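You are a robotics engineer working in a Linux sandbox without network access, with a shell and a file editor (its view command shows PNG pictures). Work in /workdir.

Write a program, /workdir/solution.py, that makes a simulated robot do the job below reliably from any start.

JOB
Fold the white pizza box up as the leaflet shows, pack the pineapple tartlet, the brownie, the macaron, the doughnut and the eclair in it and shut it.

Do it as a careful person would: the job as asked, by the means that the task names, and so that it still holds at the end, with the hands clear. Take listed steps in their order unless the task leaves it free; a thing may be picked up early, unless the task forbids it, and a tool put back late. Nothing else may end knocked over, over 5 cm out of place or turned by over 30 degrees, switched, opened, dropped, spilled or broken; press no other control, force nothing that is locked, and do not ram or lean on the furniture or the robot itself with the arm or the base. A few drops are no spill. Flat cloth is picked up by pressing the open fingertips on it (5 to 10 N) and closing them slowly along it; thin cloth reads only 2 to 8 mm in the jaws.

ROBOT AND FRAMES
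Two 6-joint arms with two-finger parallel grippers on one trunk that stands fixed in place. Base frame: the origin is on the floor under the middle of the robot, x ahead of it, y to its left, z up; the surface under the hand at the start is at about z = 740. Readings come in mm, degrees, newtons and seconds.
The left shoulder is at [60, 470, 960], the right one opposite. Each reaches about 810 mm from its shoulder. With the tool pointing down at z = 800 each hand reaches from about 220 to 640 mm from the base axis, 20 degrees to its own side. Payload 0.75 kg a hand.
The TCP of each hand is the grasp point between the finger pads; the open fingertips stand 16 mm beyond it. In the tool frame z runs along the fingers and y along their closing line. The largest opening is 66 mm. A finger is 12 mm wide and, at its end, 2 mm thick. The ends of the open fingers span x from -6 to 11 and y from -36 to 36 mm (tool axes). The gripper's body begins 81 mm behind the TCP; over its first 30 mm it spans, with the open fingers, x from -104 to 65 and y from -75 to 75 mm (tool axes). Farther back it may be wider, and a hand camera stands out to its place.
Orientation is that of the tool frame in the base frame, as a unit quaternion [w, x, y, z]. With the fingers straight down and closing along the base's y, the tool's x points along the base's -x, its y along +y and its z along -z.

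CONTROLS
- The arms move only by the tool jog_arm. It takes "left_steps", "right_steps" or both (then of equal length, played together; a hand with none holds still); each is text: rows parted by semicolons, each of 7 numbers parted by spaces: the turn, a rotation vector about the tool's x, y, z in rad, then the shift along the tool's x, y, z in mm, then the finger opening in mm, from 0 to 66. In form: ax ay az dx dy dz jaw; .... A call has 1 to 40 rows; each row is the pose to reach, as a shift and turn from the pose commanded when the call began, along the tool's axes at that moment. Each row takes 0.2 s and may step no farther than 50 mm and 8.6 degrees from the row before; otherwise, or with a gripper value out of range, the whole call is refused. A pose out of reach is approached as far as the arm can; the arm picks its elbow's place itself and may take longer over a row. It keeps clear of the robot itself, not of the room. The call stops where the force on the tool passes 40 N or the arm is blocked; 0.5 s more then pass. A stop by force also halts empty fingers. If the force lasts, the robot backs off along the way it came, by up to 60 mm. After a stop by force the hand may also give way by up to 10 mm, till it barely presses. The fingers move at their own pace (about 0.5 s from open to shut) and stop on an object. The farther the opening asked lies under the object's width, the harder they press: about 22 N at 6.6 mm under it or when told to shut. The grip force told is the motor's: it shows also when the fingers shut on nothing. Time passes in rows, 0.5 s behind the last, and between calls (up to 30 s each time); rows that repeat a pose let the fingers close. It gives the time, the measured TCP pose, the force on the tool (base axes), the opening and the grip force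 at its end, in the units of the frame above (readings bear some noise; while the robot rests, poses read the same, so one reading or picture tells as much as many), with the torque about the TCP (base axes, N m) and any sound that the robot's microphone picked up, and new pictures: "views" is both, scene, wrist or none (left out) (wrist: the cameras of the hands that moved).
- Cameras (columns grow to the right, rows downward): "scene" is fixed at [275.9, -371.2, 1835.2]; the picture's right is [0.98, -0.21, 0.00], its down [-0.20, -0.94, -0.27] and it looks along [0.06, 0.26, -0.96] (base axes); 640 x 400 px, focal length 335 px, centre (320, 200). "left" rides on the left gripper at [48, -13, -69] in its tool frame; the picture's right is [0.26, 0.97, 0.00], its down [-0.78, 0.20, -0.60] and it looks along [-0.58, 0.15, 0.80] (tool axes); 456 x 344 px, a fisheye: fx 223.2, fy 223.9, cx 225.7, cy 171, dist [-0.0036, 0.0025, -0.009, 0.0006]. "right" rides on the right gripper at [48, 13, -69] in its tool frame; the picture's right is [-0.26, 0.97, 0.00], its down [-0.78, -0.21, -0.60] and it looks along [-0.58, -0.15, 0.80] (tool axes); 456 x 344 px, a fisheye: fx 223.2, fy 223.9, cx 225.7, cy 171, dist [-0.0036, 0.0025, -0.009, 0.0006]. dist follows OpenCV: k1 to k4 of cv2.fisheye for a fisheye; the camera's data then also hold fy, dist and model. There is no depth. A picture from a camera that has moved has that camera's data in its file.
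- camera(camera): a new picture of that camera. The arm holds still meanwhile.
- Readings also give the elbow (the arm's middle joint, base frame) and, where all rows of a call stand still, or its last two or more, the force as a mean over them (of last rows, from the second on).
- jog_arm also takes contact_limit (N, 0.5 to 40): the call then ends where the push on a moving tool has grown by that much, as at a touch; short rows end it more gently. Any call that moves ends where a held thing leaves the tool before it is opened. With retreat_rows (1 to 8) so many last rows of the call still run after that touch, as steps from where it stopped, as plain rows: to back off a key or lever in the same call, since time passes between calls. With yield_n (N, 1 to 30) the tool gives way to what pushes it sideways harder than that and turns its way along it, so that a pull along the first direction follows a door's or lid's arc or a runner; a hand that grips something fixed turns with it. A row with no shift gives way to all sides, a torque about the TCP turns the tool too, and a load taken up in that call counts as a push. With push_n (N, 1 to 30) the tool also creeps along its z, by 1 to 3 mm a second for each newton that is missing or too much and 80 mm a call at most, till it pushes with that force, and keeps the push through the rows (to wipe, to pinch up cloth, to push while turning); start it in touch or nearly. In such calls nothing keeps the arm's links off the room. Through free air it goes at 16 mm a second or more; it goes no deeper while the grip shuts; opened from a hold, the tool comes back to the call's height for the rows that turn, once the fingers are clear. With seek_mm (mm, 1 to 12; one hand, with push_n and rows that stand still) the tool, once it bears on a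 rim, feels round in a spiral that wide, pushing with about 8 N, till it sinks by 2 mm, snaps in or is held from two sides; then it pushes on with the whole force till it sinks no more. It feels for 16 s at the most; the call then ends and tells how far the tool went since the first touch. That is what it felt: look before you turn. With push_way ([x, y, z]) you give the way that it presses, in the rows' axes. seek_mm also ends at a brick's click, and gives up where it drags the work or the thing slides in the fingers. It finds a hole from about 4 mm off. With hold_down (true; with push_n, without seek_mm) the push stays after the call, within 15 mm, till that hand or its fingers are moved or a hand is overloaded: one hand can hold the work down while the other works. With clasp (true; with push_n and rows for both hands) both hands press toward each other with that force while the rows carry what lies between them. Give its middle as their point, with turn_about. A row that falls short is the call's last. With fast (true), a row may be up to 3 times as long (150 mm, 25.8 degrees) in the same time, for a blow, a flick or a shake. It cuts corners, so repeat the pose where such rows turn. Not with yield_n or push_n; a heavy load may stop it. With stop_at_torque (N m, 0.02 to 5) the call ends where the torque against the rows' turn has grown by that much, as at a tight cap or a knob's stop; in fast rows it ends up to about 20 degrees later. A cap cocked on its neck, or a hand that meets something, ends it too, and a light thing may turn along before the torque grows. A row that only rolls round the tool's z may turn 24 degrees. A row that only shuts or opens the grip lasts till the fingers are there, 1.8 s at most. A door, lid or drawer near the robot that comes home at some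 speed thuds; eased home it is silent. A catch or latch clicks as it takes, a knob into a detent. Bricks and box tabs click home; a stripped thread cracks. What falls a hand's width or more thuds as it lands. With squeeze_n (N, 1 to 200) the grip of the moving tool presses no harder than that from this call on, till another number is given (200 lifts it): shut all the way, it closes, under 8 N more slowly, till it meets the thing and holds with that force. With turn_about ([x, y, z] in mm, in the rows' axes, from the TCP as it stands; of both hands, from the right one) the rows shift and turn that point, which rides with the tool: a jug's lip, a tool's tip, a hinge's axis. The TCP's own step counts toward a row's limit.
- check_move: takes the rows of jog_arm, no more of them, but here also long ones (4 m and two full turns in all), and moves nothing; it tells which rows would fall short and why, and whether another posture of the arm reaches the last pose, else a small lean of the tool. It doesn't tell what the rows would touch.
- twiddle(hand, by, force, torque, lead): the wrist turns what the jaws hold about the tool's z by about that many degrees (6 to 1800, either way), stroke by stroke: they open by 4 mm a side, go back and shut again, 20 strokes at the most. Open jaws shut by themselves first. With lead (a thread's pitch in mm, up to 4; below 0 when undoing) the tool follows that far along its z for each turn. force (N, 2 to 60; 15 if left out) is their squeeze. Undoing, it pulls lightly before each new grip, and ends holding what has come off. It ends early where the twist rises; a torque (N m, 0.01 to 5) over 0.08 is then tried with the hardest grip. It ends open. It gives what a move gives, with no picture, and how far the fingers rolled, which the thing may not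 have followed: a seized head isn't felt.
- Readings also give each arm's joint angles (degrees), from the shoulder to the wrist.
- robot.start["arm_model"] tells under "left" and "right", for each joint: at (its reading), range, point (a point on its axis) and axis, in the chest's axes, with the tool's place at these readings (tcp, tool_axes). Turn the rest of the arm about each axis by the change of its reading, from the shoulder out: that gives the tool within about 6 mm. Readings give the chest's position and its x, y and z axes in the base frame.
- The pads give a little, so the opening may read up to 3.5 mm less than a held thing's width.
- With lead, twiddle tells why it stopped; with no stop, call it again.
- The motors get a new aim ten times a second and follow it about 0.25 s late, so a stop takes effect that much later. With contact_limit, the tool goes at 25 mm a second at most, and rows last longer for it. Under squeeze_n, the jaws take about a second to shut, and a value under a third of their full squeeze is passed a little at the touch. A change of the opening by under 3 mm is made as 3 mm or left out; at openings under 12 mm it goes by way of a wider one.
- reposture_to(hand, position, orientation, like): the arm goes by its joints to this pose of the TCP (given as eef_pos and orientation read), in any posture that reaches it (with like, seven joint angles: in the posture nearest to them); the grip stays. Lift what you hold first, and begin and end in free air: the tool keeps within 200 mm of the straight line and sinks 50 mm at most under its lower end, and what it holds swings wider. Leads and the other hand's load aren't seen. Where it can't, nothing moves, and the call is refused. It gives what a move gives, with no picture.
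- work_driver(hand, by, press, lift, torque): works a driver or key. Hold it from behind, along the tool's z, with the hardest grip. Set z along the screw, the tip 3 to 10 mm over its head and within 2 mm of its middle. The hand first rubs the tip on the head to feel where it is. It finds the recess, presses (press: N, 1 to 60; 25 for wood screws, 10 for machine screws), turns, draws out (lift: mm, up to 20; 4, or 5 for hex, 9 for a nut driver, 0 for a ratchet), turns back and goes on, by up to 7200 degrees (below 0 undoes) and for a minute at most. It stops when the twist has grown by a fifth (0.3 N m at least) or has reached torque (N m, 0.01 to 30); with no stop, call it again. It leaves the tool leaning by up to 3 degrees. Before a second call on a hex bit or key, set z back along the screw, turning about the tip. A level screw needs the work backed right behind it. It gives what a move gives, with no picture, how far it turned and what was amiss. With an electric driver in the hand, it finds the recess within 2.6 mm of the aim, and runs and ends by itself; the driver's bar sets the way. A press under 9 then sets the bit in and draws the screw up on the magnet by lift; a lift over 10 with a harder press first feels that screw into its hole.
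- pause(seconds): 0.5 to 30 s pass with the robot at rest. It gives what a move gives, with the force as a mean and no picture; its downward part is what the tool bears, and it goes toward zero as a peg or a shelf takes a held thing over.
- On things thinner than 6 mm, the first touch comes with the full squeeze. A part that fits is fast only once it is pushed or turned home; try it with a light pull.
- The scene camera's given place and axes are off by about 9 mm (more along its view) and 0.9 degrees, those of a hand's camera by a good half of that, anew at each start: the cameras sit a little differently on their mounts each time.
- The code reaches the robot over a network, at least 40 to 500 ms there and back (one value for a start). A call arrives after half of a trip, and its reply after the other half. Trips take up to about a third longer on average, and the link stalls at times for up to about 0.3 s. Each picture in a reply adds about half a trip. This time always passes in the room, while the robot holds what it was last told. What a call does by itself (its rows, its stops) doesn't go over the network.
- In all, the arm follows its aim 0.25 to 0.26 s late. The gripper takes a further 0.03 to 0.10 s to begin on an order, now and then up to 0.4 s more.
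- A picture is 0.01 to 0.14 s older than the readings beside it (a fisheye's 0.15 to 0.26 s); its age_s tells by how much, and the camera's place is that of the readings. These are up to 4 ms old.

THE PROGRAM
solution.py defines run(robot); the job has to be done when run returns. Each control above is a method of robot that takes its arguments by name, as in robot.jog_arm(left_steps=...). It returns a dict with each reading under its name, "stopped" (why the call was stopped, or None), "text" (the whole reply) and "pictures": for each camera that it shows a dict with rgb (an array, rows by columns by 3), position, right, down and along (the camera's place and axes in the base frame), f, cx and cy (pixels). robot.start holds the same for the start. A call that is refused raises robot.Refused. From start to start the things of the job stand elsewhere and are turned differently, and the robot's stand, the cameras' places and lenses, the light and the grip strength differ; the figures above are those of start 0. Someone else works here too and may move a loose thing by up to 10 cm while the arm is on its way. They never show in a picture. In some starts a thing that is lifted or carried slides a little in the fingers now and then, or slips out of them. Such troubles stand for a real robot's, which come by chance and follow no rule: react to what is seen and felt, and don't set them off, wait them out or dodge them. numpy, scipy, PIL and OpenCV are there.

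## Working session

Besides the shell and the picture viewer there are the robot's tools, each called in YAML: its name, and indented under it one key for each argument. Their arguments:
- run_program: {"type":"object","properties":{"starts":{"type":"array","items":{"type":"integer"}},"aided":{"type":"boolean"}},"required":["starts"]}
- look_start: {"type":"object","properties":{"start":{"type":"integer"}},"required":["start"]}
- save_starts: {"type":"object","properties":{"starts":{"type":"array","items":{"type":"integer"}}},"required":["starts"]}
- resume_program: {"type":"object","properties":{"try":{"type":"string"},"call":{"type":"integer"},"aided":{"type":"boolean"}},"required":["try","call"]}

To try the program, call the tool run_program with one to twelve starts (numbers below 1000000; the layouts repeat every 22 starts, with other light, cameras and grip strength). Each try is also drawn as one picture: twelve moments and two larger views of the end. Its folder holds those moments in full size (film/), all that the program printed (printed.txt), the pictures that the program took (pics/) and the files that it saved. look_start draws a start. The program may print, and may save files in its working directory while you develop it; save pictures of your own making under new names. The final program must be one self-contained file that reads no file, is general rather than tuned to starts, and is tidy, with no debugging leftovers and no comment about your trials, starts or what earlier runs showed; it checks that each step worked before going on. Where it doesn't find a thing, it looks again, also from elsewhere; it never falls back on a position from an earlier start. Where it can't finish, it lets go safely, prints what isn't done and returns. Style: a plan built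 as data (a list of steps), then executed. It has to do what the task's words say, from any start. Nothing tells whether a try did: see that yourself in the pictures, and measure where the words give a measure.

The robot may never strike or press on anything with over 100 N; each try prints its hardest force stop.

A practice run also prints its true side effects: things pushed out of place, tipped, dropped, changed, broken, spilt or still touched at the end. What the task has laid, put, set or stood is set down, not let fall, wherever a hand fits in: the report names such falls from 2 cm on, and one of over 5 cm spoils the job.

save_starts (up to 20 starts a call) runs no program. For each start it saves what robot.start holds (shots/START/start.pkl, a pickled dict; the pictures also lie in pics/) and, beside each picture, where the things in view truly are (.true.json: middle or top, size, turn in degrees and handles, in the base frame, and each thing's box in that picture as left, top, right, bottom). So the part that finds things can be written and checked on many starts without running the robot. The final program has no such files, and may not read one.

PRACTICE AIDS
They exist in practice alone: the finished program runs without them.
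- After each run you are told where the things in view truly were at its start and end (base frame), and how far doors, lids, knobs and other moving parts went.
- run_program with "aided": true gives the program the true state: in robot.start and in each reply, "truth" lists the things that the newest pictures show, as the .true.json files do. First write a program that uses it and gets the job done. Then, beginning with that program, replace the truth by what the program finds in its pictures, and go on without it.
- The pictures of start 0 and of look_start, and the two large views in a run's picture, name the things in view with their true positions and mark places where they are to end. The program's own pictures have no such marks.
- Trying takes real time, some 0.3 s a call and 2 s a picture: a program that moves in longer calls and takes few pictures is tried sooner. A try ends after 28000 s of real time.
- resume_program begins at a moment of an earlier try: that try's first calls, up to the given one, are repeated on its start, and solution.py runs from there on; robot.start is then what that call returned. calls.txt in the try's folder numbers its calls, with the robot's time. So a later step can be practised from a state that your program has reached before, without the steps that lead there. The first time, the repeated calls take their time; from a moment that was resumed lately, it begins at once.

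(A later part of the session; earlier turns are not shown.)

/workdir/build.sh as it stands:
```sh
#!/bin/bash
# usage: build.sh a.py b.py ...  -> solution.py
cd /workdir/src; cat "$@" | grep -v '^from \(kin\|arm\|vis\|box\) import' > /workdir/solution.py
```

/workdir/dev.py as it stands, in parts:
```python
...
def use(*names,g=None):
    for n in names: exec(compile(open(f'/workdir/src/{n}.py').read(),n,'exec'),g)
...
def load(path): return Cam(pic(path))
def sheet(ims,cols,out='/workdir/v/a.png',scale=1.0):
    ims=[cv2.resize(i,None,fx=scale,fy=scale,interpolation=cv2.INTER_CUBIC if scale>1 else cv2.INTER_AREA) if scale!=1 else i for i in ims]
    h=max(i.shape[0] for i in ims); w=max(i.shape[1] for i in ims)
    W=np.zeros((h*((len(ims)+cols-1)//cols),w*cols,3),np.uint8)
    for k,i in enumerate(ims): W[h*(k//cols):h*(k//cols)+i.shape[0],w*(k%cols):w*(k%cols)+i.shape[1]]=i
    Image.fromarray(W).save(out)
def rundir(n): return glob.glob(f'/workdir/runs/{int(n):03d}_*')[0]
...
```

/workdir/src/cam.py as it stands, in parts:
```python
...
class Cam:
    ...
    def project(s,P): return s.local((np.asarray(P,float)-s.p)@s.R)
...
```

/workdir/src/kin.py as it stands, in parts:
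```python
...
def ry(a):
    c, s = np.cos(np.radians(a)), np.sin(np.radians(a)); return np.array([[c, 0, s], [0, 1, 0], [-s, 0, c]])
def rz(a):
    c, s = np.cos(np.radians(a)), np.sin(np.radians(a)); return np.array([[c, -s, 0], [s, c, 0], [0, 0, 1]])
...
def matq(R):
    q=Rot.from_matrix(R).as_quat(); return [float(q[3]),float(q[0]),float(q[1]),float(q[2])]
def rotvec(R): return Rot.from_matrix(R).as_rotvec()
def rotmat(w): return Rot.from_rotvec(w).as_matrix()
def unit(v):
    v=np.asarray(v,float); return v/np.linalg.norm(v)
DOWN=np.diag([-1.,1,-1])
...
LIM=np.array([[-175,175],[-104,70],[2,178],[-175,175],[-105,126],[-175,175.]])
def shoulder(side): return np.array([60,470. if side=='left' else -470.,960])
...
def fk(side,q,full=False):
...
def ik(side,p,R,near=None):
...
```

```bash
cd /workdir && cat > src/arm0.py <<'E'
import pickle
def gravity2(side,q):
    p,R,pts,ax=fk(side,q,True)
    ms=[(0.8,pts[1]+(pts[2]-pts[1])*.68),(0.79,pts[2]+(pts[3]-pts[2])*.37),(0.42,pts[3]-(pts[3]-pts[2])*.17),(0.115,pts[3]+R[:,2]*47),(0.75,pts[3]+R[:,2]*110)]
    return sum(ax[1]@np.cross((c-pts[1])/1000,[0,0,-9.81*m]) for m,c in ms)
def play(side,q):
    g=gravity2(side,q)
    return np.array([0,.13+.16*g,.17,0,.08,0]),np.array([.13,.67+.06*g,.37,.14,.22,.17])
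CAMPOS={'left':np.array([48,-13,-69.]),'right':np.array([48,13,-69.])}
class Arm:
    def __init__(s,bot,side):
        s.bot=bot; s.side=side; o=bot.last; s.jaw=o[side+'_width']; s.read(o)
        s.qc=s.q.copy(); s.qd=s.q.copy(); s.dir=np.zeros(6)
    def read(s,o):
        s.q=np.delete(o[s.side+'_joint angles'],2); s.width=o[s.side+'_width']; s.force=np.array(o[s.side+'_ft_force'])
    def rows(s,qs,jaws):
        p0,R0=fk(s.side,s.qc); out=[]
        for q,j in zip(qs,jaws):
            d=q-s.qd; s.dir=np.where(np.abs(d)>0.02,np.sign(d),s.dir); s.qd=q
            c,h=play(s.side,q); s.qc=q-c+h*s.dir
            p,R=fk(s.side,s.qc)
            out.append(list(rotvec(R0.T@R))+list(R0.T@(p-p0))+[j])
        s.jaw=j
        return '; '.join(' '.join('%.5f'%x for x in r) for r in out)
class Bot:
    def __init__(s,robot):
        s.r=robot; s.last=robot.start; s.arm={k:Arm(s,k) for k in ('left','right')}; s.log=[]
    def got(s,o):
        s.last=o
        for a in s.arm.values(): a.read(o)
        if o['stopped']: print('STOP',o['stopped'])
        return o
    def sync(s,side,p,R):
        a=s.arm[side]; s.got(s.r.reposture_to(hand=side,position=[float(x) for x in p],orientation=matq(R))); a.qc=ik(side,p,R,a.q); a.qd=a.q.copy()
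    def joints(s,views='none',jaw=None,**tg):
        n=max(int(max(np.linalg.norm(fk(k,q)[0]-fk(k,s.arm[k].qd)[0])/20,np.abs(q-s.arm[k].qd).sum()/7))+2 for k,q in tg.items())
        seq={k:[s.arm[k].qd+(q-s.arm[k].qd)*min(1,i/n) for i in range(1,n+2)] for k,q in tg.items()}
        for i in range(0,n+1,40):
            kw={k+'_steps':s.arm[k].rows(v[i:i+40],[s.arm[k].jaw if jaw is None else jaw]*40) for k,v in seq.items()}
            o=s.got(s.r.jog_arm(views=views if i+40>n else 'none',**kw))
        return o
E
cat > src/e2.py <<'E'
def run(robot):
    B=Bot(robot); rng=np.random.default_rng(1); log=[]
    park={'left':ik('left',[350,400,1000],DOWN),'right':ik('right',[350,-450,1000],DOWN)}
    for s in park: B.sync(s,*fk(s,park[s]))
    c=np.array([426,-47,742.])
    for s in ('left','right'):
        sg=1 if s=='left' else -1
        for it in range(22):
            while True:
                p=np.array([rng.uniform(290,520),rng.uniform(-120,200) if sg>0 else rng.uniform(-300,80),rng.uniform(815,870)])
                az=np.degrees(np.arctan2(*(p-shoulder(s))[1::-1]))
                R=rz(az+rng.uniform(-50,50))@ry(-rng.uniform(0,40))@rz(rng.uniform(-150,150))@DOWN
                q=ik(s,p,R)
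                if q is None or q[2]<35 or q[4]<20 or np.any(q>LIM[:,1]-8) or np.any(q<LIM[:,0]+8): continue
                cp=p+R@CAMPOS[s]; d=R@[-.58,.15*sg,.8]
                if d[2]>-.6: continue
                g=cp+d*(742-cp[2])/d[2]
                if abs(g[0]-c[0])<70 and -260<g[1]-c[1]<110: break
            o=B.joints(views='wrist',jaw=[66,66,40,20,0,66][it%6],**{s:q})
            print(s,np.round(B.arm[s].q-q,1),np.round(fk(s,B.arm[s].q)[0]-p,1))
            log.append((s,q,o))
        B.joints(**{s:park[s]},jaw=66)
    pickle.dump(log,open('log.pkl','wb'))
    R=rz(80)@ry(-45)@DOWN
    qr=ik('right',np.array([330,-60,900.])-R@CAMPOS['right'],R); B.joints(right=qr)
    log=[]
    for jaw in (66,0):
        for a in (0,90,180,-90)[::1 if jaw else -1]:
            B.joints(left=ik('left',[360,150,850],rz(a)@DOWN),jaw=jaw)
            o=robot.camera(camera='right'); log.append((B.last,o))
    pickle.dump(log,open('log2.pkl','wb'))
E
./build.sh kin.py arm0.py e2.py
```

```text
(no output)
```

run_program:
  starts: [10]

```text
start 10: the program ran to its end; ended at 373 s after 76 calls; force stops 0; side effects: none; picture: runs/005_start10/film.png
truly, at the start (base frame, mm): white pizza box middle [426.0, -47.0, 741.0], turned 176.0 degrees; pineapple tartlet middle [353.0, 271.0, 756.0], turned -76.0 degrees; white pizza box inside top [426.0, -49.0, 743.0], turned 176.0 degrees; brownie middle [329.0, 370.0, 755.0], turned -64.0 degrees; macaron middle [433.0, 284.0, 756.0], turned -76.0 degrees; doughnut middle [508.0, 310.0, 754.0], turned -76.0 degrees; eclair middle [449.0, 397.0, 755.0], turned -68.0 degrees; white pizza box right side middle [299.0, -37.0, 741.0], turned to 0.0 degrees (shut 90.0, open 0.0); white pizza box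 right front ear middle [310.0, 95.0, 741.0], turned to -0.0 degrees (shut 90.0, open 0.0); white pizza box front wall middle [436.0, 85.0, 741.0], turned to -0.0 degrees (shut 90.0, open 0.0); white pizza box wall top middle [439.0, 113.0, 741.0], turned to -0.0 degrees (shut 90.0, open 0.0); white pizza box right back ear middle [289.0, -169.0, 741.0], turned to 0.0 degrees (shut 90.0, open 0.0); white pizza box inner wall middle [441.0, 142.0, 741.0], turned to 0.0 degrees (shut 90.0, open 0.0); baking tray middle [417.0, 338.0, 746.0], turned -76.0 degrees; white pizza box back wall middle [416.0, -179.0, 741.0], turned to -0.0 degrees (shut 90.0, open 0.0); white pizza box left side middle [553.0, -57.0, 741.0], turned to 0.0 degrees (shut 90.0, open 0.0)
truly, at the end (base frame, mm): white pizza box middle [426.0, -47.0, 741.0], turned 176.0 degrees; pineapple tartlet middle [353.0, 271.0, 756.0], turned -76.0 degrees; white pizza box inside top [426.0, -49.0, 743.0], turned 176.0 degrees; brownie middle [329.0, 370.0, 755.0], turned -64.0 degrees; macaron middle [433.0, 284.0, 756.0], turned -76.0 degrees; doughnut middle [508.0, 310.0, 754.0], turned -76.0 degrees; eclair middle [449.0, 397.0, 755.0], turned -68.0 degrees; white pizza box right front ear middle [310.0, 95.0, 741.0], turned to -0.0 degrees (shut 90.0, open 0.0); white pizza box inner wall middle [441.0, 142.0, 741.0], turned to 0.0 degrees (shut 90.0, open 0.0); white pizza box wall top middle [439.0, 113.0, 741.0], turned to -0.0 degrees (shut 90.0, open 0.0); white pizza box front wall middle [436.0, 85.0, 741.0], turned to -0.0 degrees (shut 90.0, open 0.0); white pizza box right side middle [299.0, -37.0, 741.0], turned to 0.0 degrees (shut 90.0, open 0.0); baking tray middle [417.0, 338.0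, 746.0], turned -76.0 degrees; white pizza box left front ear middle [563.0, 75.0, 741.0], turned to -0.0 degrees (shut 90.0, open 0.0); white pizza box right back ear middle [289.0, -169.0, 741.0], turned to 0.0 degrees (shut 90.0, open 0.0); white pizza box back wall middle [416.0, -179.0, 741.0], turned to -0.0 degrees (shut 90.0, open 0.0)
truly, parts that move: white pizza box right side turns from 90 (shut) to 0 (open) degrees: 0 at the start, 0 to 0 on the way, 0 at the end; white pizza box right front ear turns from 90 (shut) to 0 (open) degrees: -0 at the start, -0 to -0 on the way, -0 at the end; white pizza box front wall turns from 90 (shut) to 0 (open) degrees: -0 at the start, -0 to -0 on the way, -0 at the end; white pizza box wall top turns from 90 (shut) to 0 (open) degrees: -0 at the start, -0 to -0 on the way, -0 at the end; white pizza box right back ear turns from 90 (shut) to 0 (open) degrees: 0 at the start, 0 to 0 on the way, 0 at the end; white pizza box inner wall turns from 90 (shut) to 0 (open) degrees: 0 at the start, 0 to 0 on the way, 0 at the end; white pizza box back wall turns from 90 (shut) to 0 (open) degrees: -0 at the start, -0 to -0 on the way, -0 at the end; white pizza box left side turns from 90 (shut) to 0 (open) degrees: 0 at the start, 0 to 0 on the way, 0 at the end
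left [-0.  -0.1  0.4  0.3 -0.3 -0.3] [-1.   0.3 -1. ]
left [ 0.1 -0.   0.  -0.2  0.4 -0. ] [-1.7  0.7 -0.5]
left [-0.1  0.2 -0.5  0.3  0.3 -0.2] [ 0.2 -0.5  0.1]
left [-0.  -0.3 -0.2 -0.5  0.2  0.3] [ 1.3 -0.2  2.8]
left [ 0.2  0.   0.  -0.4  0.1  0.3] [-1.2 -0.5 -0.5]
left [-0.   0.1  0.  -0.2  0.1 -0.3] [ 0.2  0.8 -1. ]
left [ 0.1 -0.4  0.7 -0.2 -0.5 -0.1] [-0.7  0.5  0.4]
left [ 0.2 -0.2 -0.1 -0.   0.2 -0.1] [-0.8 -1.6  2.2]
left [ 0.1 -0.6 -0.3 -0.3 -0.   0.1] [ 2.1 -2.5  5.9]
left [ 0.2  0.  -0.1 -0.4  0.3  0.1] [-1.   0.1 -0.3]
left [-0.  -0.2  0.4 -0.  -0.   0. ] [-0.7  1.5 -0.3]
left [ 0.2  0.2 -0.3  0.   0.3  0.3] [-1.  -0.9 -1. ]
left [ 0.2 -0.2  0.1 -0.4 -0.1  0.7] [-0.6 -1.1  2.2]
left [-0.  -0.4  0.2 -0.3 -0.2  0.2] [0.2 0.1 2.3]
left [-0.  -0.7  1.3  0.1 -0.5 -0.4] [-1.1  1.8  0.4]
left [ 0.1 -0.1 -0.  -0.  -0.2 -0.1] [ 0.  -1.2  1.9]
left [ 0.1  0.  -0.1  0.1  0.2  0.2] [-1.3 -0.4 -0. ]
left [ 0.1 -0.4  0.1  0.1  0.3  0. ] [-0.8  0.2  2.4]
left [ 0.1 -0.4  0.6 -0.2 -0.1  0. ] [-1.5  1.5  0.2]
left [ 0.  -0.1 -0.  -0.1 -0.   0.2] [ 0.1 -0.6  1.4]
left [-0.  -0.2 -0.   0.2 -0.3 -0.2] [ 1.6 -0.9  2.2]
left [ 0.  -0.7  0.2 -0.3 -0.1  0.2] [0.6 0.1 5.5]
right [ 0.1  0.2 -0.1  0.1  0.   0.1] [-0.7  0.7 -1.1]
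right [-0.1 -0.   0.3  0.4  0.  -0.5] [-1.3 -0.4 -0.9]
right [-0.1 -0.2  0.2  0.4 -0.1 -0.5] [-0.5 -0.   1.3]
right [ 0.1  0.1  0.1 -0.2 -0.3  0.3] [ 0.1  1.  -0.4]
right [ 0.   0.1 -0.2 -0.2  0.4  0.3] [ 0.2 -0.2  0.2]
right [ 0.1 -0.  -0.1 -0.3  0.1  0.4] [ 0.3 -0.1  0.4]
right [-0.2 -0.2  0.1  0.2 -0.2 -0.5] [ 0.9 -0.6  0.9]
right [-0.1 -0.1  0.   0.2 -0.2 -0.3] [ 1.1 -0.   1.3]
right [ 0.2 -0.5  0.6 -0.2  0.1  0.3] [-2.3 -1.2  1.4]
right [ 0.1  0.  -0.3 -0.2  0.2  0.4] [0.6 0.5 0.7]
right [ 0.   0.1 -0.3 -0.2  0.3  0.1] [1.1 0.5 1. ]
right [-0.  -0.4  0.5 -0.  -0.2  0.1] [-0.  -0.6  1.8]
right [ 0.2 -0.  -0.1  0.1  0.1 -0.1] [-0.8  1.5  0.6]
right [ 0.   0.1 -0.2  0.   0.3 -0.1] [-0.1 -0.3  0.2]
right [ 0.2 -0.3  0.3 -0.3 -0.3  0.4] [-0.4  0.5  1.3]
right [-0.  -0.1 -0.1 -0.3  0.1  0.1] [ 0.7 -0.   0.9]
right [ 0.   0.1  0.1  0.3 -0.1 -0.2] [-0.9 -0.2 -1.2]
right [-0.   1.  -0.4  0.4 -0.4 -0.8] [ 1.8  0.8 -5.4]
right [ 0.1 -0.3  0.1 -0.2  0.3  0. ] [-0.7 -0.4  1.9]
right [ 0.2  0.  -0.1 -0.2 -0.4  0.2] [ 1.   0.5 -0.1]
right [-0.2  0.2 -0.2  0.2  0.2 -0.2] [ 0.9 -0.5 -0.7]
right [-0.1  0.3 -0.   0.5  0.  -0.2] [-0.6 -0.8 -3. ]
```

```bash
cd /workdir; cat > /tmp/t.py <<'E'
import sys; sys.path.insert(0,'/workdir')
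from dev import *
r=rundir(5)
L=pickle.load(open(r+'/log2.pkl','rb'))
print(L[0][1].keys())
sheet([o['pictures']['right']['rgb'][::-1,::-1][:300,60:400] for l,o in L],4,scale=1.15)
E
python3 /tmp/t.py
```

```text
dict_keys(['stopped', 'text', 'taken', 'pictures'])
```

View /workdir/v/a.png

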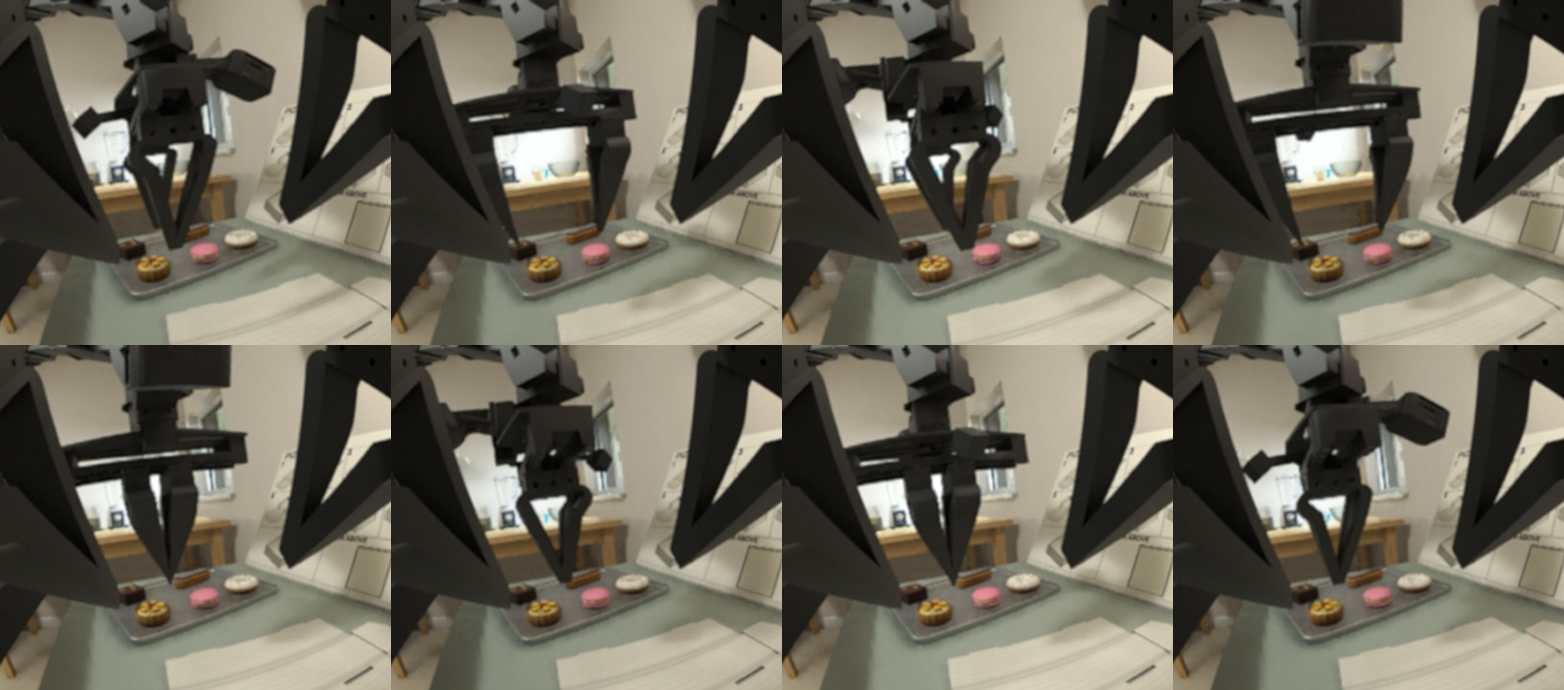

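```bash
cd /workdir && cat > src/box.py <<'E'
TABLE,CARD=740.0,2.8
def _panels():
    P={}
    def add(name,parent,at,out,poly,free):
        out=np.array([*out,0.]); P[name]=dict(parent=parent,at=np.array([*at,0.]),out=out,axis=np.cross(out,[0,0,1.]),
              poly=np.array([[*p,0.] for p in poly]),free=free)
    add('base',None,(0,0),(0,1),[(-101.6,-106.6),(101.6,-106.6),(101.6,106.6),(-101.6,106.6)],[])
    add('front','base',(0,106.6),(0,1),[(-101.6,106.6),(101.6,106.6),(101.6,157.6),(-101.6,157.6)],[1,3])
    add('top','front',(0,157.6),(0,1),[(-98.5,157.6),(98.5,157.6),(98.5,164.4),(-98.5,164.4)],[])
    add('inner','top',(0,164.4),(0,1),[(-98.5,164.4),(98.5,164.4),(96.5,213),(-96.5,213)],[1,2,3])
    add('back','base',(0,-106.6),(0,-1),[(-101.6,-106.6),(101.6,-106.6),(101.6,-157.7),(-101.6,-157.7)],[1,3])
    add('lid','back',(0,-157.7),(0,-1),[(-97,-157.7),(97,-157.7),(97,-361.3),(-97,-361.3)],[])
    add('lip','lid',(0,-361.3),(0,-1),[(-93,-361.3),(93,-361.3),(81,-405),(-81,-405)],[1,2,3])
    for n,s in (('N',-1),('F',1)):
        m=lambda pts:[(s*u,v) for u,v in pts]
        add('side'+n,'base',(s*101.6,0),(s,0),m([(101.6,-103.3),(101.6,103.3),(152.7,103.3),(152.7,-103.3)]),[2])
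        add('fear'+n,'side'+n,(s*127.7,103.3),(0,1),m([(103.5,103.3),(151.5,103.3),(151.5,144),(143,163),(103.5,163)]),[1,2,3,4])
        add('bear'+n,'side'+n,(s*127.7,-103.3),(0,-1),m([(103.5,-103.3),(151.5,-103.3),(151.5,-142),(143,-161),(103.5,-161)]),[1,2,3,4])
        add('wing'+n,'lid',(s*97,-260),(s,0),m([(97,-355),(97,-164),(113,-172),(129,-188),(141,-211),(141,-338)]),[1,2,3,4,5])
    return P
PANELS=_panels()
HINGES=[n for n in PANELS if n!='base']
def frames(pose,angles):
    """Rotation and shift of each panel, from the flat blank's coordinates to the base frame."""
    F={'base':(rz(pose[2]),np.array([pose[0],pose[1],TABLE+CARD/2]))}
    for n in HINGES:
        p=PANELS[n]; R0,t0=F[p['parent']]; R=rotmat(p['axis']*np.radians(angles.get(n,0.)))
        F[n]=(R0@R,t0+R0@(p['at']-R@p['at']))
    return F
E
cat >> dev.py <<'E'
use('box',g=globals())
def draw(cam,pose,angles={},scale=2,names=None,col=(255,0,0)):
    im=cv2.resize(cam.rgb,None,fx=scale,fy=scale,interpolation=cv2.INTER_CUBIC)
    F=frames(pose,angles)
    for n,p in PANELS.items():
        if names and n not in names: continue
        R,t=F[n]; poly=p['poly']
        for a,b in zip(poly,np.roll(poly,-1,0)):
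            P=np.linspace(a,b,max(2,int(np.linalg.norm(a-b)/5)))@R.T+t
            ok=((P-cam.p)@cam.R[:,2])>5
            for x,y in (cam.project(P[ok])+.5)*scale-.5:
                if abs(x)<5000 and abs(y)<5000: cv2.circle(im,(int(round(x)),int(round(y))),1,col,-1)
    return im
E
cat > /tmp/t.py <<'E'
import sys; sys.path.insert(0,'/workdir')
from dev import *
L=pickle.load(open(rundir(5)+'/log.pkl','rb'))
sheet([draw(Cam(L[i][2]['pictures'][L[i][0]]),(426,-47,-4.4),scale=1.15) for i in (0,1,2,3,4,5,22,24,26)],3)
E
python3 /tmp/t.py
```

```text
(no output)
```

View /workdir/v/a.png

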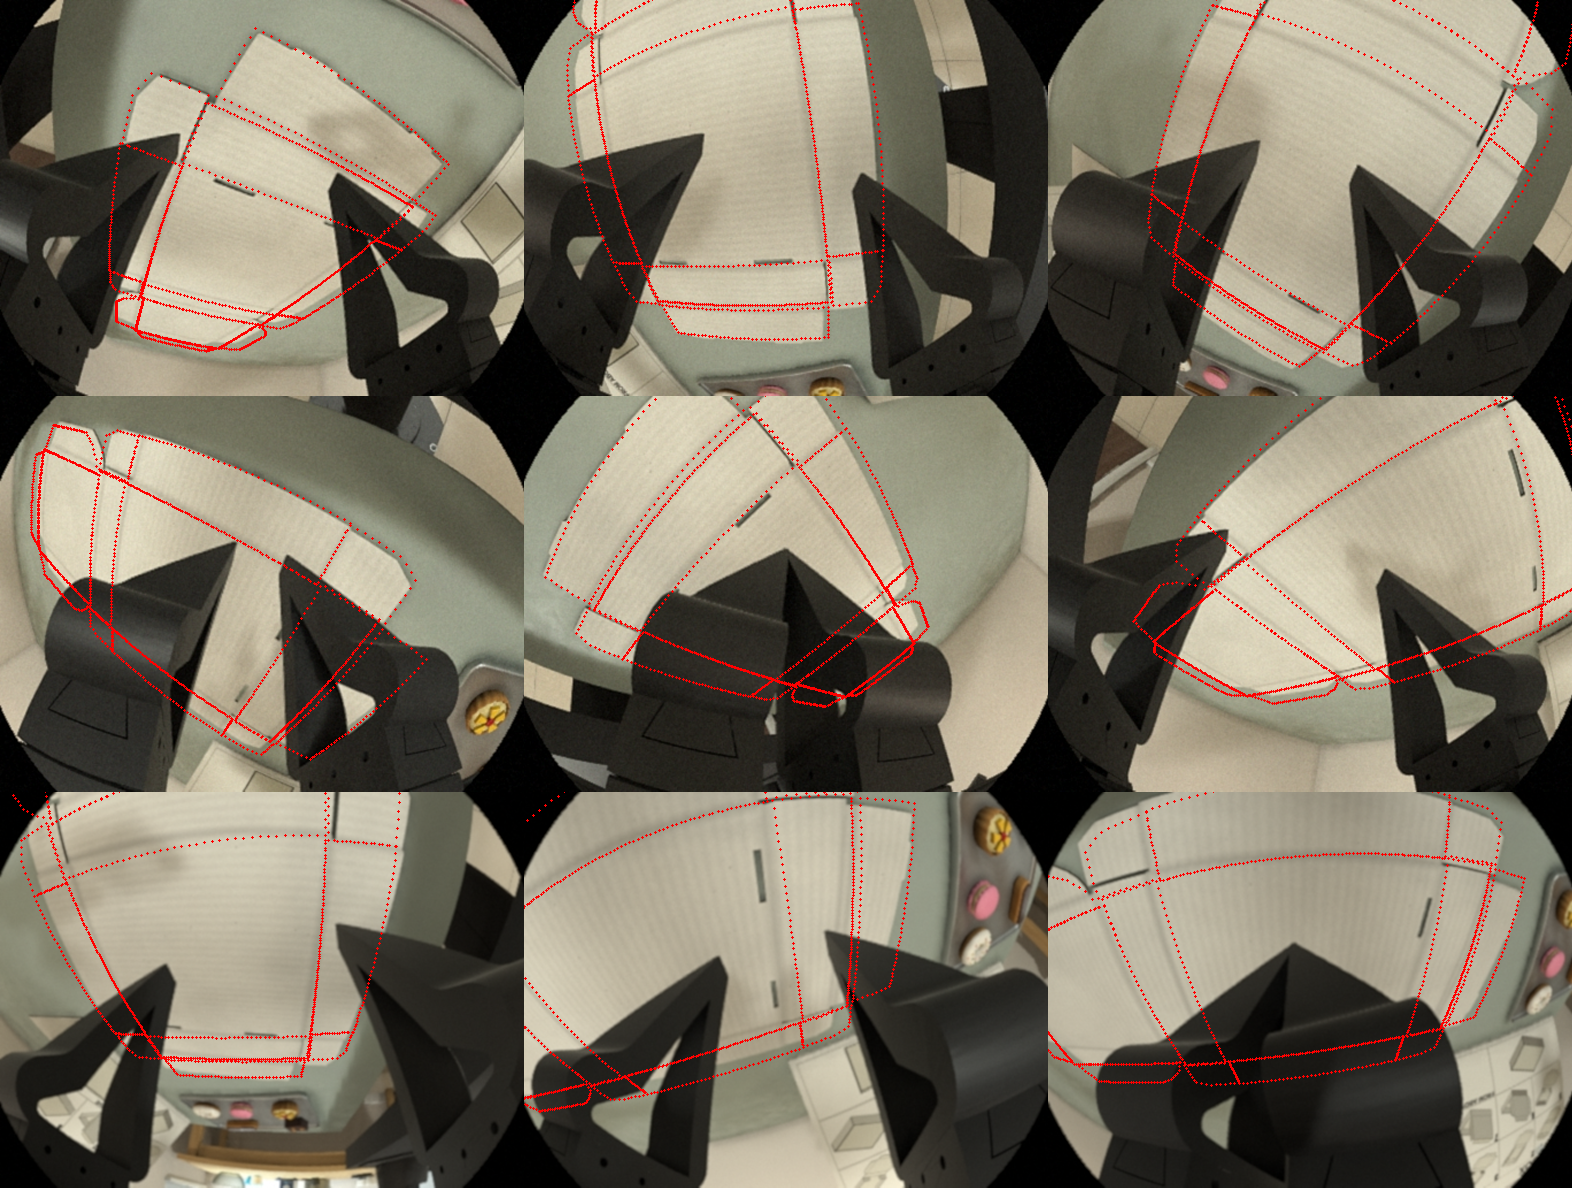

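```bash
cd /workdir && cat > src/fit.py <<'E'
from scipy import ndimage
NAMES=list(PANELS)
def _marks():
    """Short pieces of the blank's edges, creases and slots: (panel, middle, half-length vector, outward, kind)."""
    M=[]
    def line(name,a,b,out,kind,step=14.):
        a,b=np.array(a,float),np.array(b,float); n=max(1,int(round(np.linalg.norm(b-a)/step)))
        for k in range(n): M.append((NAMES.index(name),a+(b-a)*(k+.5)/n,(b-a)/n/2,out,kind))
    for name,p in PANELS.items():
        poly=p['poly']
        for i,(a,b) in enumerate(zip(poly,np.roll(poly,-1,0))):
            out=unit(np.cross(b-a,[0,0,1.])); out=out*np.sign(out@(a-poly.mean(0)))
            if i in p['free']: line(name,a,b,out,0)
            elif i==0 and name not in ('base','top','inner'): line(name,a,b,out,1,20.)
    for s in (-1,1): line('base',(s*39,100,0),(s*74,100,0),np.array([0,1.,0]),2,12.)
    return [np.array(x) for x in zip(*M)]
M_PANEL,M_AT,M_HALF,M_OUT,M_KIND=_marks()
def stacked(F): return np.array([F[n][0] for n in NAMES]),np.array([F[n][1] for n in NAMES])
def hidden(F,eye,P,own=None,grow=1.5,slack=4.):
    """Which of the points P lie behind a panel, seen from eye."""
    out=np.zeros(len(P),bool)
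    for k,n in enumerate(NAMES):
        R,t=F[n]; e=R.T@(eye-t); Q=(P-t)@R
        with np.errstate(divide='ignore',invalid='ignore'): s=e[2]/(e[2]-Q[:,2])
        s=np.nan_to_num(s,posinf=9,neginf=9)
        hit=(s>0)&(s<1)&(np.abs(Q[:,2])>CARD/2+.3)&((1-s)*np.linalg.norm(Q-e,axis=1)>slack)
        X=e+(Q-e)*s[:,None]; poly=PANELS[n]['poly']; c=poly.mean(0)
        for a,b in zip(poly,np.roll(poly,-1,0)):
            m=unit([a[1]-b[1],b[0]-a[0],0]); m=m*np.sign(m@(a-c)); hit&=(X-a)@m<grow
        if own is not None: hit&=own!=k
        out|=hit
    return out
def prepare(cam):
    if hasattr(cam,'lum'): return
    g=cam.rgb.astype(np.float32); cam.lum=cv2.GaussianBlur(np.log(.75*g[...,0]+.25*g[...,2]+8),(0,0),.7)
    v=cv2.GaussianBlur(g.max(2),(0,0),1.); top=np.percentile(v,90)
    dark=cv2.morphologyEx((v<.36*top).astype(np.uint8),cv2.MORPH_OPEN,np.ones((5,5),np.uint8))
    dark[:2]=dark[-2:]=1; dark[:,:2]=dark[:,-2:]=1
    cam.clear=cv2.distanceTransform(1-dark,cv2.DIST_L2,3)
def sample(img,uv):
    uv=uv.astype(np.float32); flat=uv.reshape(uv.shape[0],-1,2)
    return cv2.remap(img,flat[...,0],flat[...,1],cv2.INTER_LINEAR,borderMode=cv2.BORDER_CONSTANT).reshape(uv.shape[:-1])
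def match(cam,pose,angles,reach,skip=()):
    """For each visible mark the best edges within reach (px) across it. Gives panel, point, pixel, normal, offsets, scores."""
    prepare(cam); F=frames(pose,angles); Rs,ts=stacked(F); R,t=Rs[M_PANEL],ts[M_PANEL]
    eye=np.einsum('nji,nj->ni',R,cam.p-t)-M_AT; face=np.sign(eye[:,2]); rim=np.sign((eye*M_OUT).sum(1))
    fold=np.array([abs(angles.get(n,0.)) for n in NAMES])[M_PANEL]
    at=M_AT.copy(); at[:,2]=CARD/2*np.where(M_KIND==0,-face*rim,face)
    bent=(M_KIND==1)&(fold>25); at[bent]-=(M_OUT*(face*CARD/2*np.tan(np.radians(np.minimum(fold,90)/2)))[:,None])[bent]
    world=lambda X:np.einsum('nij,nj->ni',R,X)+t
    P=world(at); uv=cam.project(P); half=(cam.project(world(at+M_HALF))-cam.project(world(at-M_HALF)))/2
    size=np.linalg.norm(half,axis=1); nrm=half[:,::-1]*[1,-1]/(size[:,None]+1e-9)
    side=((cam.project(world(at+M_OUT))-uv)*nrm).sum(1); nrm*=np.sign(side)[:,None]
    ok=((P-cam.p)@cam.R[:,2]>15)&(size>1.2)&(sample(cam.clear,uv[:,None])[:,0]>2)&~np.isin(M_PANEL,[NAMES.index(n) for n in skip])
    ok&=np.abs(eye[:,2])>.12*np.linalg.norm(eye,axis=1)
    ok[ok]=~hidden(F,cam.p,P[ok],M_PANEL[ok])
    i=np.flatnonzero(ok)
    if not len(i): return None
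    rays=cam.ray(uv[i]+nrm[i]*5); beyond=cam.p+rays*np.clip((TABLE-5-cam.p[2])/np.minimum(rays[:,2],-1e-3),0,2000)[:,None]
    on_card=hidden(F,cam.p,beyond,M_PANEL[i],0,0)
    pad=7; off=np.arange(-reach-pad,reach+pad+1.)
    grid=uv[i,None,None]+nrm[i,None,None]*off[None,:,None,None]+half[i,None,None]*np.linspace(-.85,.85,7)[None,None,:,None]
    prof=sample(cam.lum,grid).mean(2); free=sample(cam.clear,grid).min(2)
    step=-ndimage.gaussian_filter1d(prof,1.,axis=1,order=1)*3.
    wide=np.clip(np.abs(side[i])*1.6,1.,3.)
    ridge=np.array([ndimage.gaussian_filter1d(p,w,order=2)*w*w*3 for p,w in zip(prof,wide)])
    kind=M_KIND[i]; high=P[i,2]>TABLE+7
    slit=(kind==0)&on_card&~high
    score=np.where(((kind==0)&~on_card&~high)[:,None],step,np.abs(step))
    lines=((kind==1)&~bent[i])|(kind==2)
    score=np.where(lines[:,None],ridge*np.where(kind==1,3.,.7)[:,None],score)
    score[slit]=0; score[free<3.5]=0
    mid=score[:,pad:-pad]; lo,hi=score[:,pad-1:-pad-1],score[:,pad+1:score.shape[1]-pad+1]
    peak=np.where((mid>=lo)&(mid>hi)&(mid>.035)&(free[:,pad-1:-pad-1]>=3.5)&(free[:,pad+1:score.shape[1]-pad+1]>=3.5),mid,0)
    best=np.argsort(-peak,axis=1)[:,:3]; take=lambda a:np.take_along_axis(a,best,1)
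    shift=best-reach+np.clip(.5*(take(lo)-take(hi))/(take(lo)-2*take(mid)+take(hi)-1e-9),-.5,.5)
    keep=~slit&(free[:,pad+reach]>=3.5)
    return dict(mark=i[keep],panel=M_PANEL[i][keep],at=at[i][keep],uv=uv[i][keep],nrm=nrm[i][keep],shift=shift[keep],
                score=np.minimum(take(peak),.25)[keep]/.25,trust=np.where(kind==1,.5,1.)[keep])
def across(cam,F,m):
    Rs,ts=stacked(F); P=np.einsum('nij,nj->ni',Rs[m['panel']],m['at'])+ts[m['panel']]
    return ((cam.project(P)-m['uv'])*m['nrm']).sum(1)
def adjust(model,x0,spread,reaches,x=None,skip=()):
    """Fits the numbers x, of which model(x) makes (cameras, box pose, hinge angles), to the cameras' pictures."""
    x=np.array(x0 if x is None else x,float); spread=np.asarray(spread,float)
    for reach in reaches:
        cams,pose,angles=model(x); ms=[match(c,pose,angles,reach,skip) for c in cams]
        if not any(m and len(m['at']) for m in ms): return x,np.diag(spread**2),ms,None
        def offsets(y):
            cams,pose,angles=model(y); F=frames(pose,angles)
            return np.concatenate([across(c,F,m) for c,m in zip(cams,ms) if m])
        cat=lambda k:np.concatenate([m[k] for m in ms if m])
        shift,score,trust=cat('shift'),cat('score'),cat('trust')
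        r0=offsets(x); J=np.array([(offsets(x+.02*s*e)-r0)/.02 for s,e in zip(spread,np.eye(len(x)))]).T
        d=np.zeros(len(x)); z=(x-x0)/spread
        for sigma in np.geomspace(max(reach*.6,1.),max(reach*.2,.8),6):
            err=shift-(r0+J@d)[:,None]; like=score*np.exp(-.5*(err/sigma)**2)
            w=like/(like.sum(1,keepdims=True)+.12); total=w.sum(1); target=(w*shift).sum(1)/(total+1e-9)
            W=total*trust/max(sigma,1.2)**2; H=J.T@(J*W[:,None])+np.eye(len(x))
            d=np.linalg.solve(H,J.T@(W*(target-r0))-z)
        x=x+d*spread
    k=0
    for m in ms:
        if m: n=len(m['at']); m['weight']=total[k:k+n]; m['seen']=target[k:k+n]; m['miss']=(target-r0-J@d)[k:k+n]; k+=n
    return x,np.linalg.inv(H)*np.outer(spread,spread),ms,total
def moved(cam,shift,turn):
    c=Cam.__new__(Cam); c.__dict__.update(cam.__dict__); c.p=cam.p+shift; c.R=rotmat(np.radians(turn))@cam.R; return c
E
cat >> dev.py <<'E'
use('fit',g=globals())
def drawm(cam,m,scale=2):
    im=cv2.resize(cam.rgb,None,fx=scale,fy=scale,interpolation=cv2.INTER_CUBIC)
    if m is None: return im
    for uv,n,w,s,ms in zip(m['uv'],m['nrm'],m['weight'],m['seen'],m['miss']):
        x,y=((uv+n*(s-ms if w>.05 else 0))+.5)*scale-.5
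        cv2.circle(im,(int(round(x)),int(round(y))),2,(0,200,0) if w>.5 else (255,0,0),-1)
    return im
E
cat > /tmp/t.py <<'E'
import sys,time; sys.path.insert(0,'/workdir')
from dev import *
L=pickle.load(open(rundir(5)+'/log.pkl','rb'))
pose=(426,-47,-4.4); ims=[]; res=[]
for i,(s,q,o) in enumerate(L):
    cam=Cam(o['pictures'][s]); prepare(cam); t=time.time()
    x,C,ms,tot=adjust(lambda x:([moved(cam,x[:3],x[3:])],pose,{}),np.zeros(6),[8,8,8,3,3,3],[22,14,8,4,3])
    m=ms[0]; print(i,s,x,np.sqrt(np.diag(C)),len(tot),(tot>.5).sum(),np.sqrt(np.average(m['miss']**2,weights=tot)).round(2),round(time.time()-t,2))
    ims.append(drawm(moved(cam,x[:3],x[3:]),m,1.15)); res.append((x,C,m))
pickle.dump(res,open('/tmp/res5.pkl','wb'))
sheet([ims[i] for i in (0,1,2,3,4,5,22,24,26)],3)
E
python3 /tmp/t.py
```

```text
0 left [-5.56  5.01  4.31 -1.04 -0.99  1.13] [0.87 0.42 0.97 0.11 0.23 0.12] 149 133 0.44 0.06
1 left [-5.09 -1.03  8.68 -1.78 -0.48  0.88] [1.18 1.14 0.86 0.19 0.28 0.14] 100 95 0.36 0.05
2 left [-5.64 -2.96  9.61 -2.17 -0.26  0.11] [1.48 0.96 0.49 0.19 0.3  0.14] 87 84 0.44 0.05
3 left [-6.58  1.65  4.16 -0.8  -1.05  1.34] [0.66 0.77 0.99 0.13 0.19 0.09] 149 137 0.48 0.06
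4 left [-0.01  4.04  5.89 -1.28 -0.75  1.17] [2.25 0.76 1.13 0.23 0.47 0.15] 91 84 0.41 0.05
5 left [-5.9   2.73  4.26 -1.4  -0.71  0.86] [0.61 0.98 0.99 0.13 0.21 0.19] 119 114 0.37 0.05
6 left [ 0.11  1.74  6.01 -1.55 -0.93  1.05] [1.26 0.57 0.63 0.13 0.22 0.15] 117 111 0.41 0.05
7 left [-4.51  3.01  5.55 -1.71 -0.87  0.43] [1.2  0.4  0.74 0.12 0.25 0.12] 140 124 0.42 0.05
8 left [-7.61  2.95  3.69 -1.08 -1.29  0.79] [1.02 0.63 0.93 0.17 0.27 0.18] 97 78 0.46 0.05
9 left [-8.74  2.47  2.77 -1.51 -0.93  0.62] [0.73 0.61 0.82 0.12 0.22 0.1 ] 118 107 0.57 0.05
10 left [-8.89 -0.29  6.16 -1.8  -0.17  0.7 ] [0.89 1.31 0.88 0.23 0.3  0.16] 97 90 0.41 0.04
11 left [-7.77  1.98  3.93 -1.75 -0.59  0.47] [1.59 0.72 1.   0.15 0.36 0.18] 111 99 0.42 0.05
12 left [-7.96  3.35  3.9  -1.77  0.17 -0.01] [0.97 0.52 1.24 0.14 0.23 0.11] 144 135 0.39 0.05
13 left [-5.27  2.75  6.2  -1.88 -0.7   0.85] [1.07 0.49 0.82 0.15 0.22 0.11] 129 123 0.35 0.05
14 left [-1.07  3.83  6.55 -1.77 -0.81  0.72] [1.4  0.78 0.85 0.2  0.24 0.15] 96 93 0.32 0.05
15 left [-6.17 -0.79  8.91 -1.71 -0.32  0.52] [1.78 0.91 1.13 0.15 0.39 0.15] 100 95 0.35 0.05
16 left [-6.69  2.2   3.76 -1.54 -1.11  0.77] [1.46 0.74 0.7  0.16 0.3  0.13] 104 100 0.44 0.05
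17 left [-7.99  3.24  3.11 -1.92 -0.41  0.11] [0.81 0.36 0.87 0.1  0.19 0.11] 166 147 0.44 0.06
18 left [-9.11  1.02  4.68 -1.52 -0.8   0.67] [0.65 0.81 0.63 0.12 0.17 0.1 ] 136 126 0.5 0.05
19 left [-6.08  2.65  4.47 -1.95 -0.   -0.43] [1.14 0.74 0.77 0.17 0.21 0.15] 109 106 0.39 0.05
20 left [-5.6   2.04  5.88 -0.26 -0.8   1.45] [0.73 0.7  0.71 0.11 0.2  0.12] 125 120 0.35 0.05
21 left [ 0.89  3.83  5.93 -1.02 -0.96  1.64] [1.53 0.69 1.23 0.19 0.3  0.14] 105 96 0.37 0.05
22 right [-4.34  6.22 -0.11 -1.09 -3.2   3.7 ] [1.43 0.64 0.96 0.16 0.3  0.17] 94 91 0.31 0.05
23 right [-4.22  8.87 -3.71 -1.88 -2.41  3.37] [1.51 1.22 0.66 0.21 0.32 0.25] 61 61 0.37 0.04
24 right [-7.17  9.09 -2.62 -1.52 -3.13  3.31] [0.84 1.01 1.13 0.26 0.29 0.2 ] 57 51 0.49 0.04
25 right [-1.82  8.62 -0.06 -1.33 -2.58  3.99] [2.44 0.6  0.73 0.17 0.48 0.18] 72 67 0.49 0.04
26 right [-5.41  8.66 -3.17 -1.5  -2.62  3.67] [0.77 0.86 0.54 0.14 0.24 0.13] 86 81 0.57 0.05
27 right [-2.73  5.03  0.14 -1.14 -2.66  4.34] [1.37 0.55 0.45 0.11 0.26 0.11] 130 126 0.46 0.05
28 right [-4.48  7.12 -2.41 -1.51 -2.79  3.71] [1.08 1.23 0.65 0.2  0.23 0.18] 92 89 0.33 0.05
29 right [-3.23  5.22 -2.6  -1.88 -2.13  3.79] [0.91 0.63 0.89 0.09 0.23 0.1 ] 156 148 0.4 0.06
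30 right [-6.63  8.61  2.83 -0.93 -1.58  4.15] [1.26 0.6  1.   0.15 0.34 0.13] 82 76 0.49 0.04
31 right [-4.04  8.14  0.3  -1.07 -2.74  4.13] [0.8  0.62 0.88 0.18 0.21 0.09] 110 100 0.41 0.05
32 right [-3.24  5.3  -1.33 -1.78 -2.76  4.04] [1.64 0.62 0.54 0.19 0.36 0.17] 87 85 0.44 0.04
33 right [-3.12  5.29  0.07 -0.59 -2.15  2.94] [1.45 0.92 0.83 0.13 0.31 0.17] 116 111 0.26 0.05
34 right [-3.98  7.68 -1.57 -1.39 -1.91  4.12] [0.6  0.63 0.96 0.13 0.21 0.12] 115 106 0.62 0.05
35 right [-5.31  8.09  2.02 -0.62 -2.02  3.66] [1.23 0.49 0.65 0.11 0.24 0.09] 156 146 0.39 0.06
36 right [-4.85  6.58 -0.91 -0.79 -3.07  3.36] [0.87 1.16 0.74 0.25 0.2  0.22] 66 64 0.41 0.03
37 right [-5.3   9.03  0.69 -0.73 -3.16  4.1 ] [1.59 0.92 1.11 0.26 0.27 0.24] 66 62 0.31 0.04
38 right [-3.96  9.16  0.03 -0.6  -2.16  4.72] [1.79 0.82 0.62 0.29 0.38 0.18] 65 62 0.43 0.04
39 right [-4.61  6.29 -1.66 -1.54 -2.51  4.14] [0.83 0.43 0.89 0.1  0.24 0.11] 125 112 0.45 0.05
40 right [-2.73  5.22 -0.24 -1.1  -2.75  4.07] [1.24 0.48 0.45 0.09 0.25 0.12] 116 111 0.44 0.05
41 right [-6.84  4.73 -2.98 -2.98 -1.87  4.25] [0.56 0.58 0.8  0.08 0.2  0.11] 134 127 0.52 0.06
42 right [-6.77  8.7  -2.25 -1.01 -2.69  3.79] [0.41 1.13 0.88 0.16 0.18 0.15] 100 97 0.44 0.05
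43 right [-6.39  9.82  3.75 -0.73 -0.88  4.59] [1.64 1.12 0.84 0.22 0.35 0.22] 59 55 0.26 0.04
```

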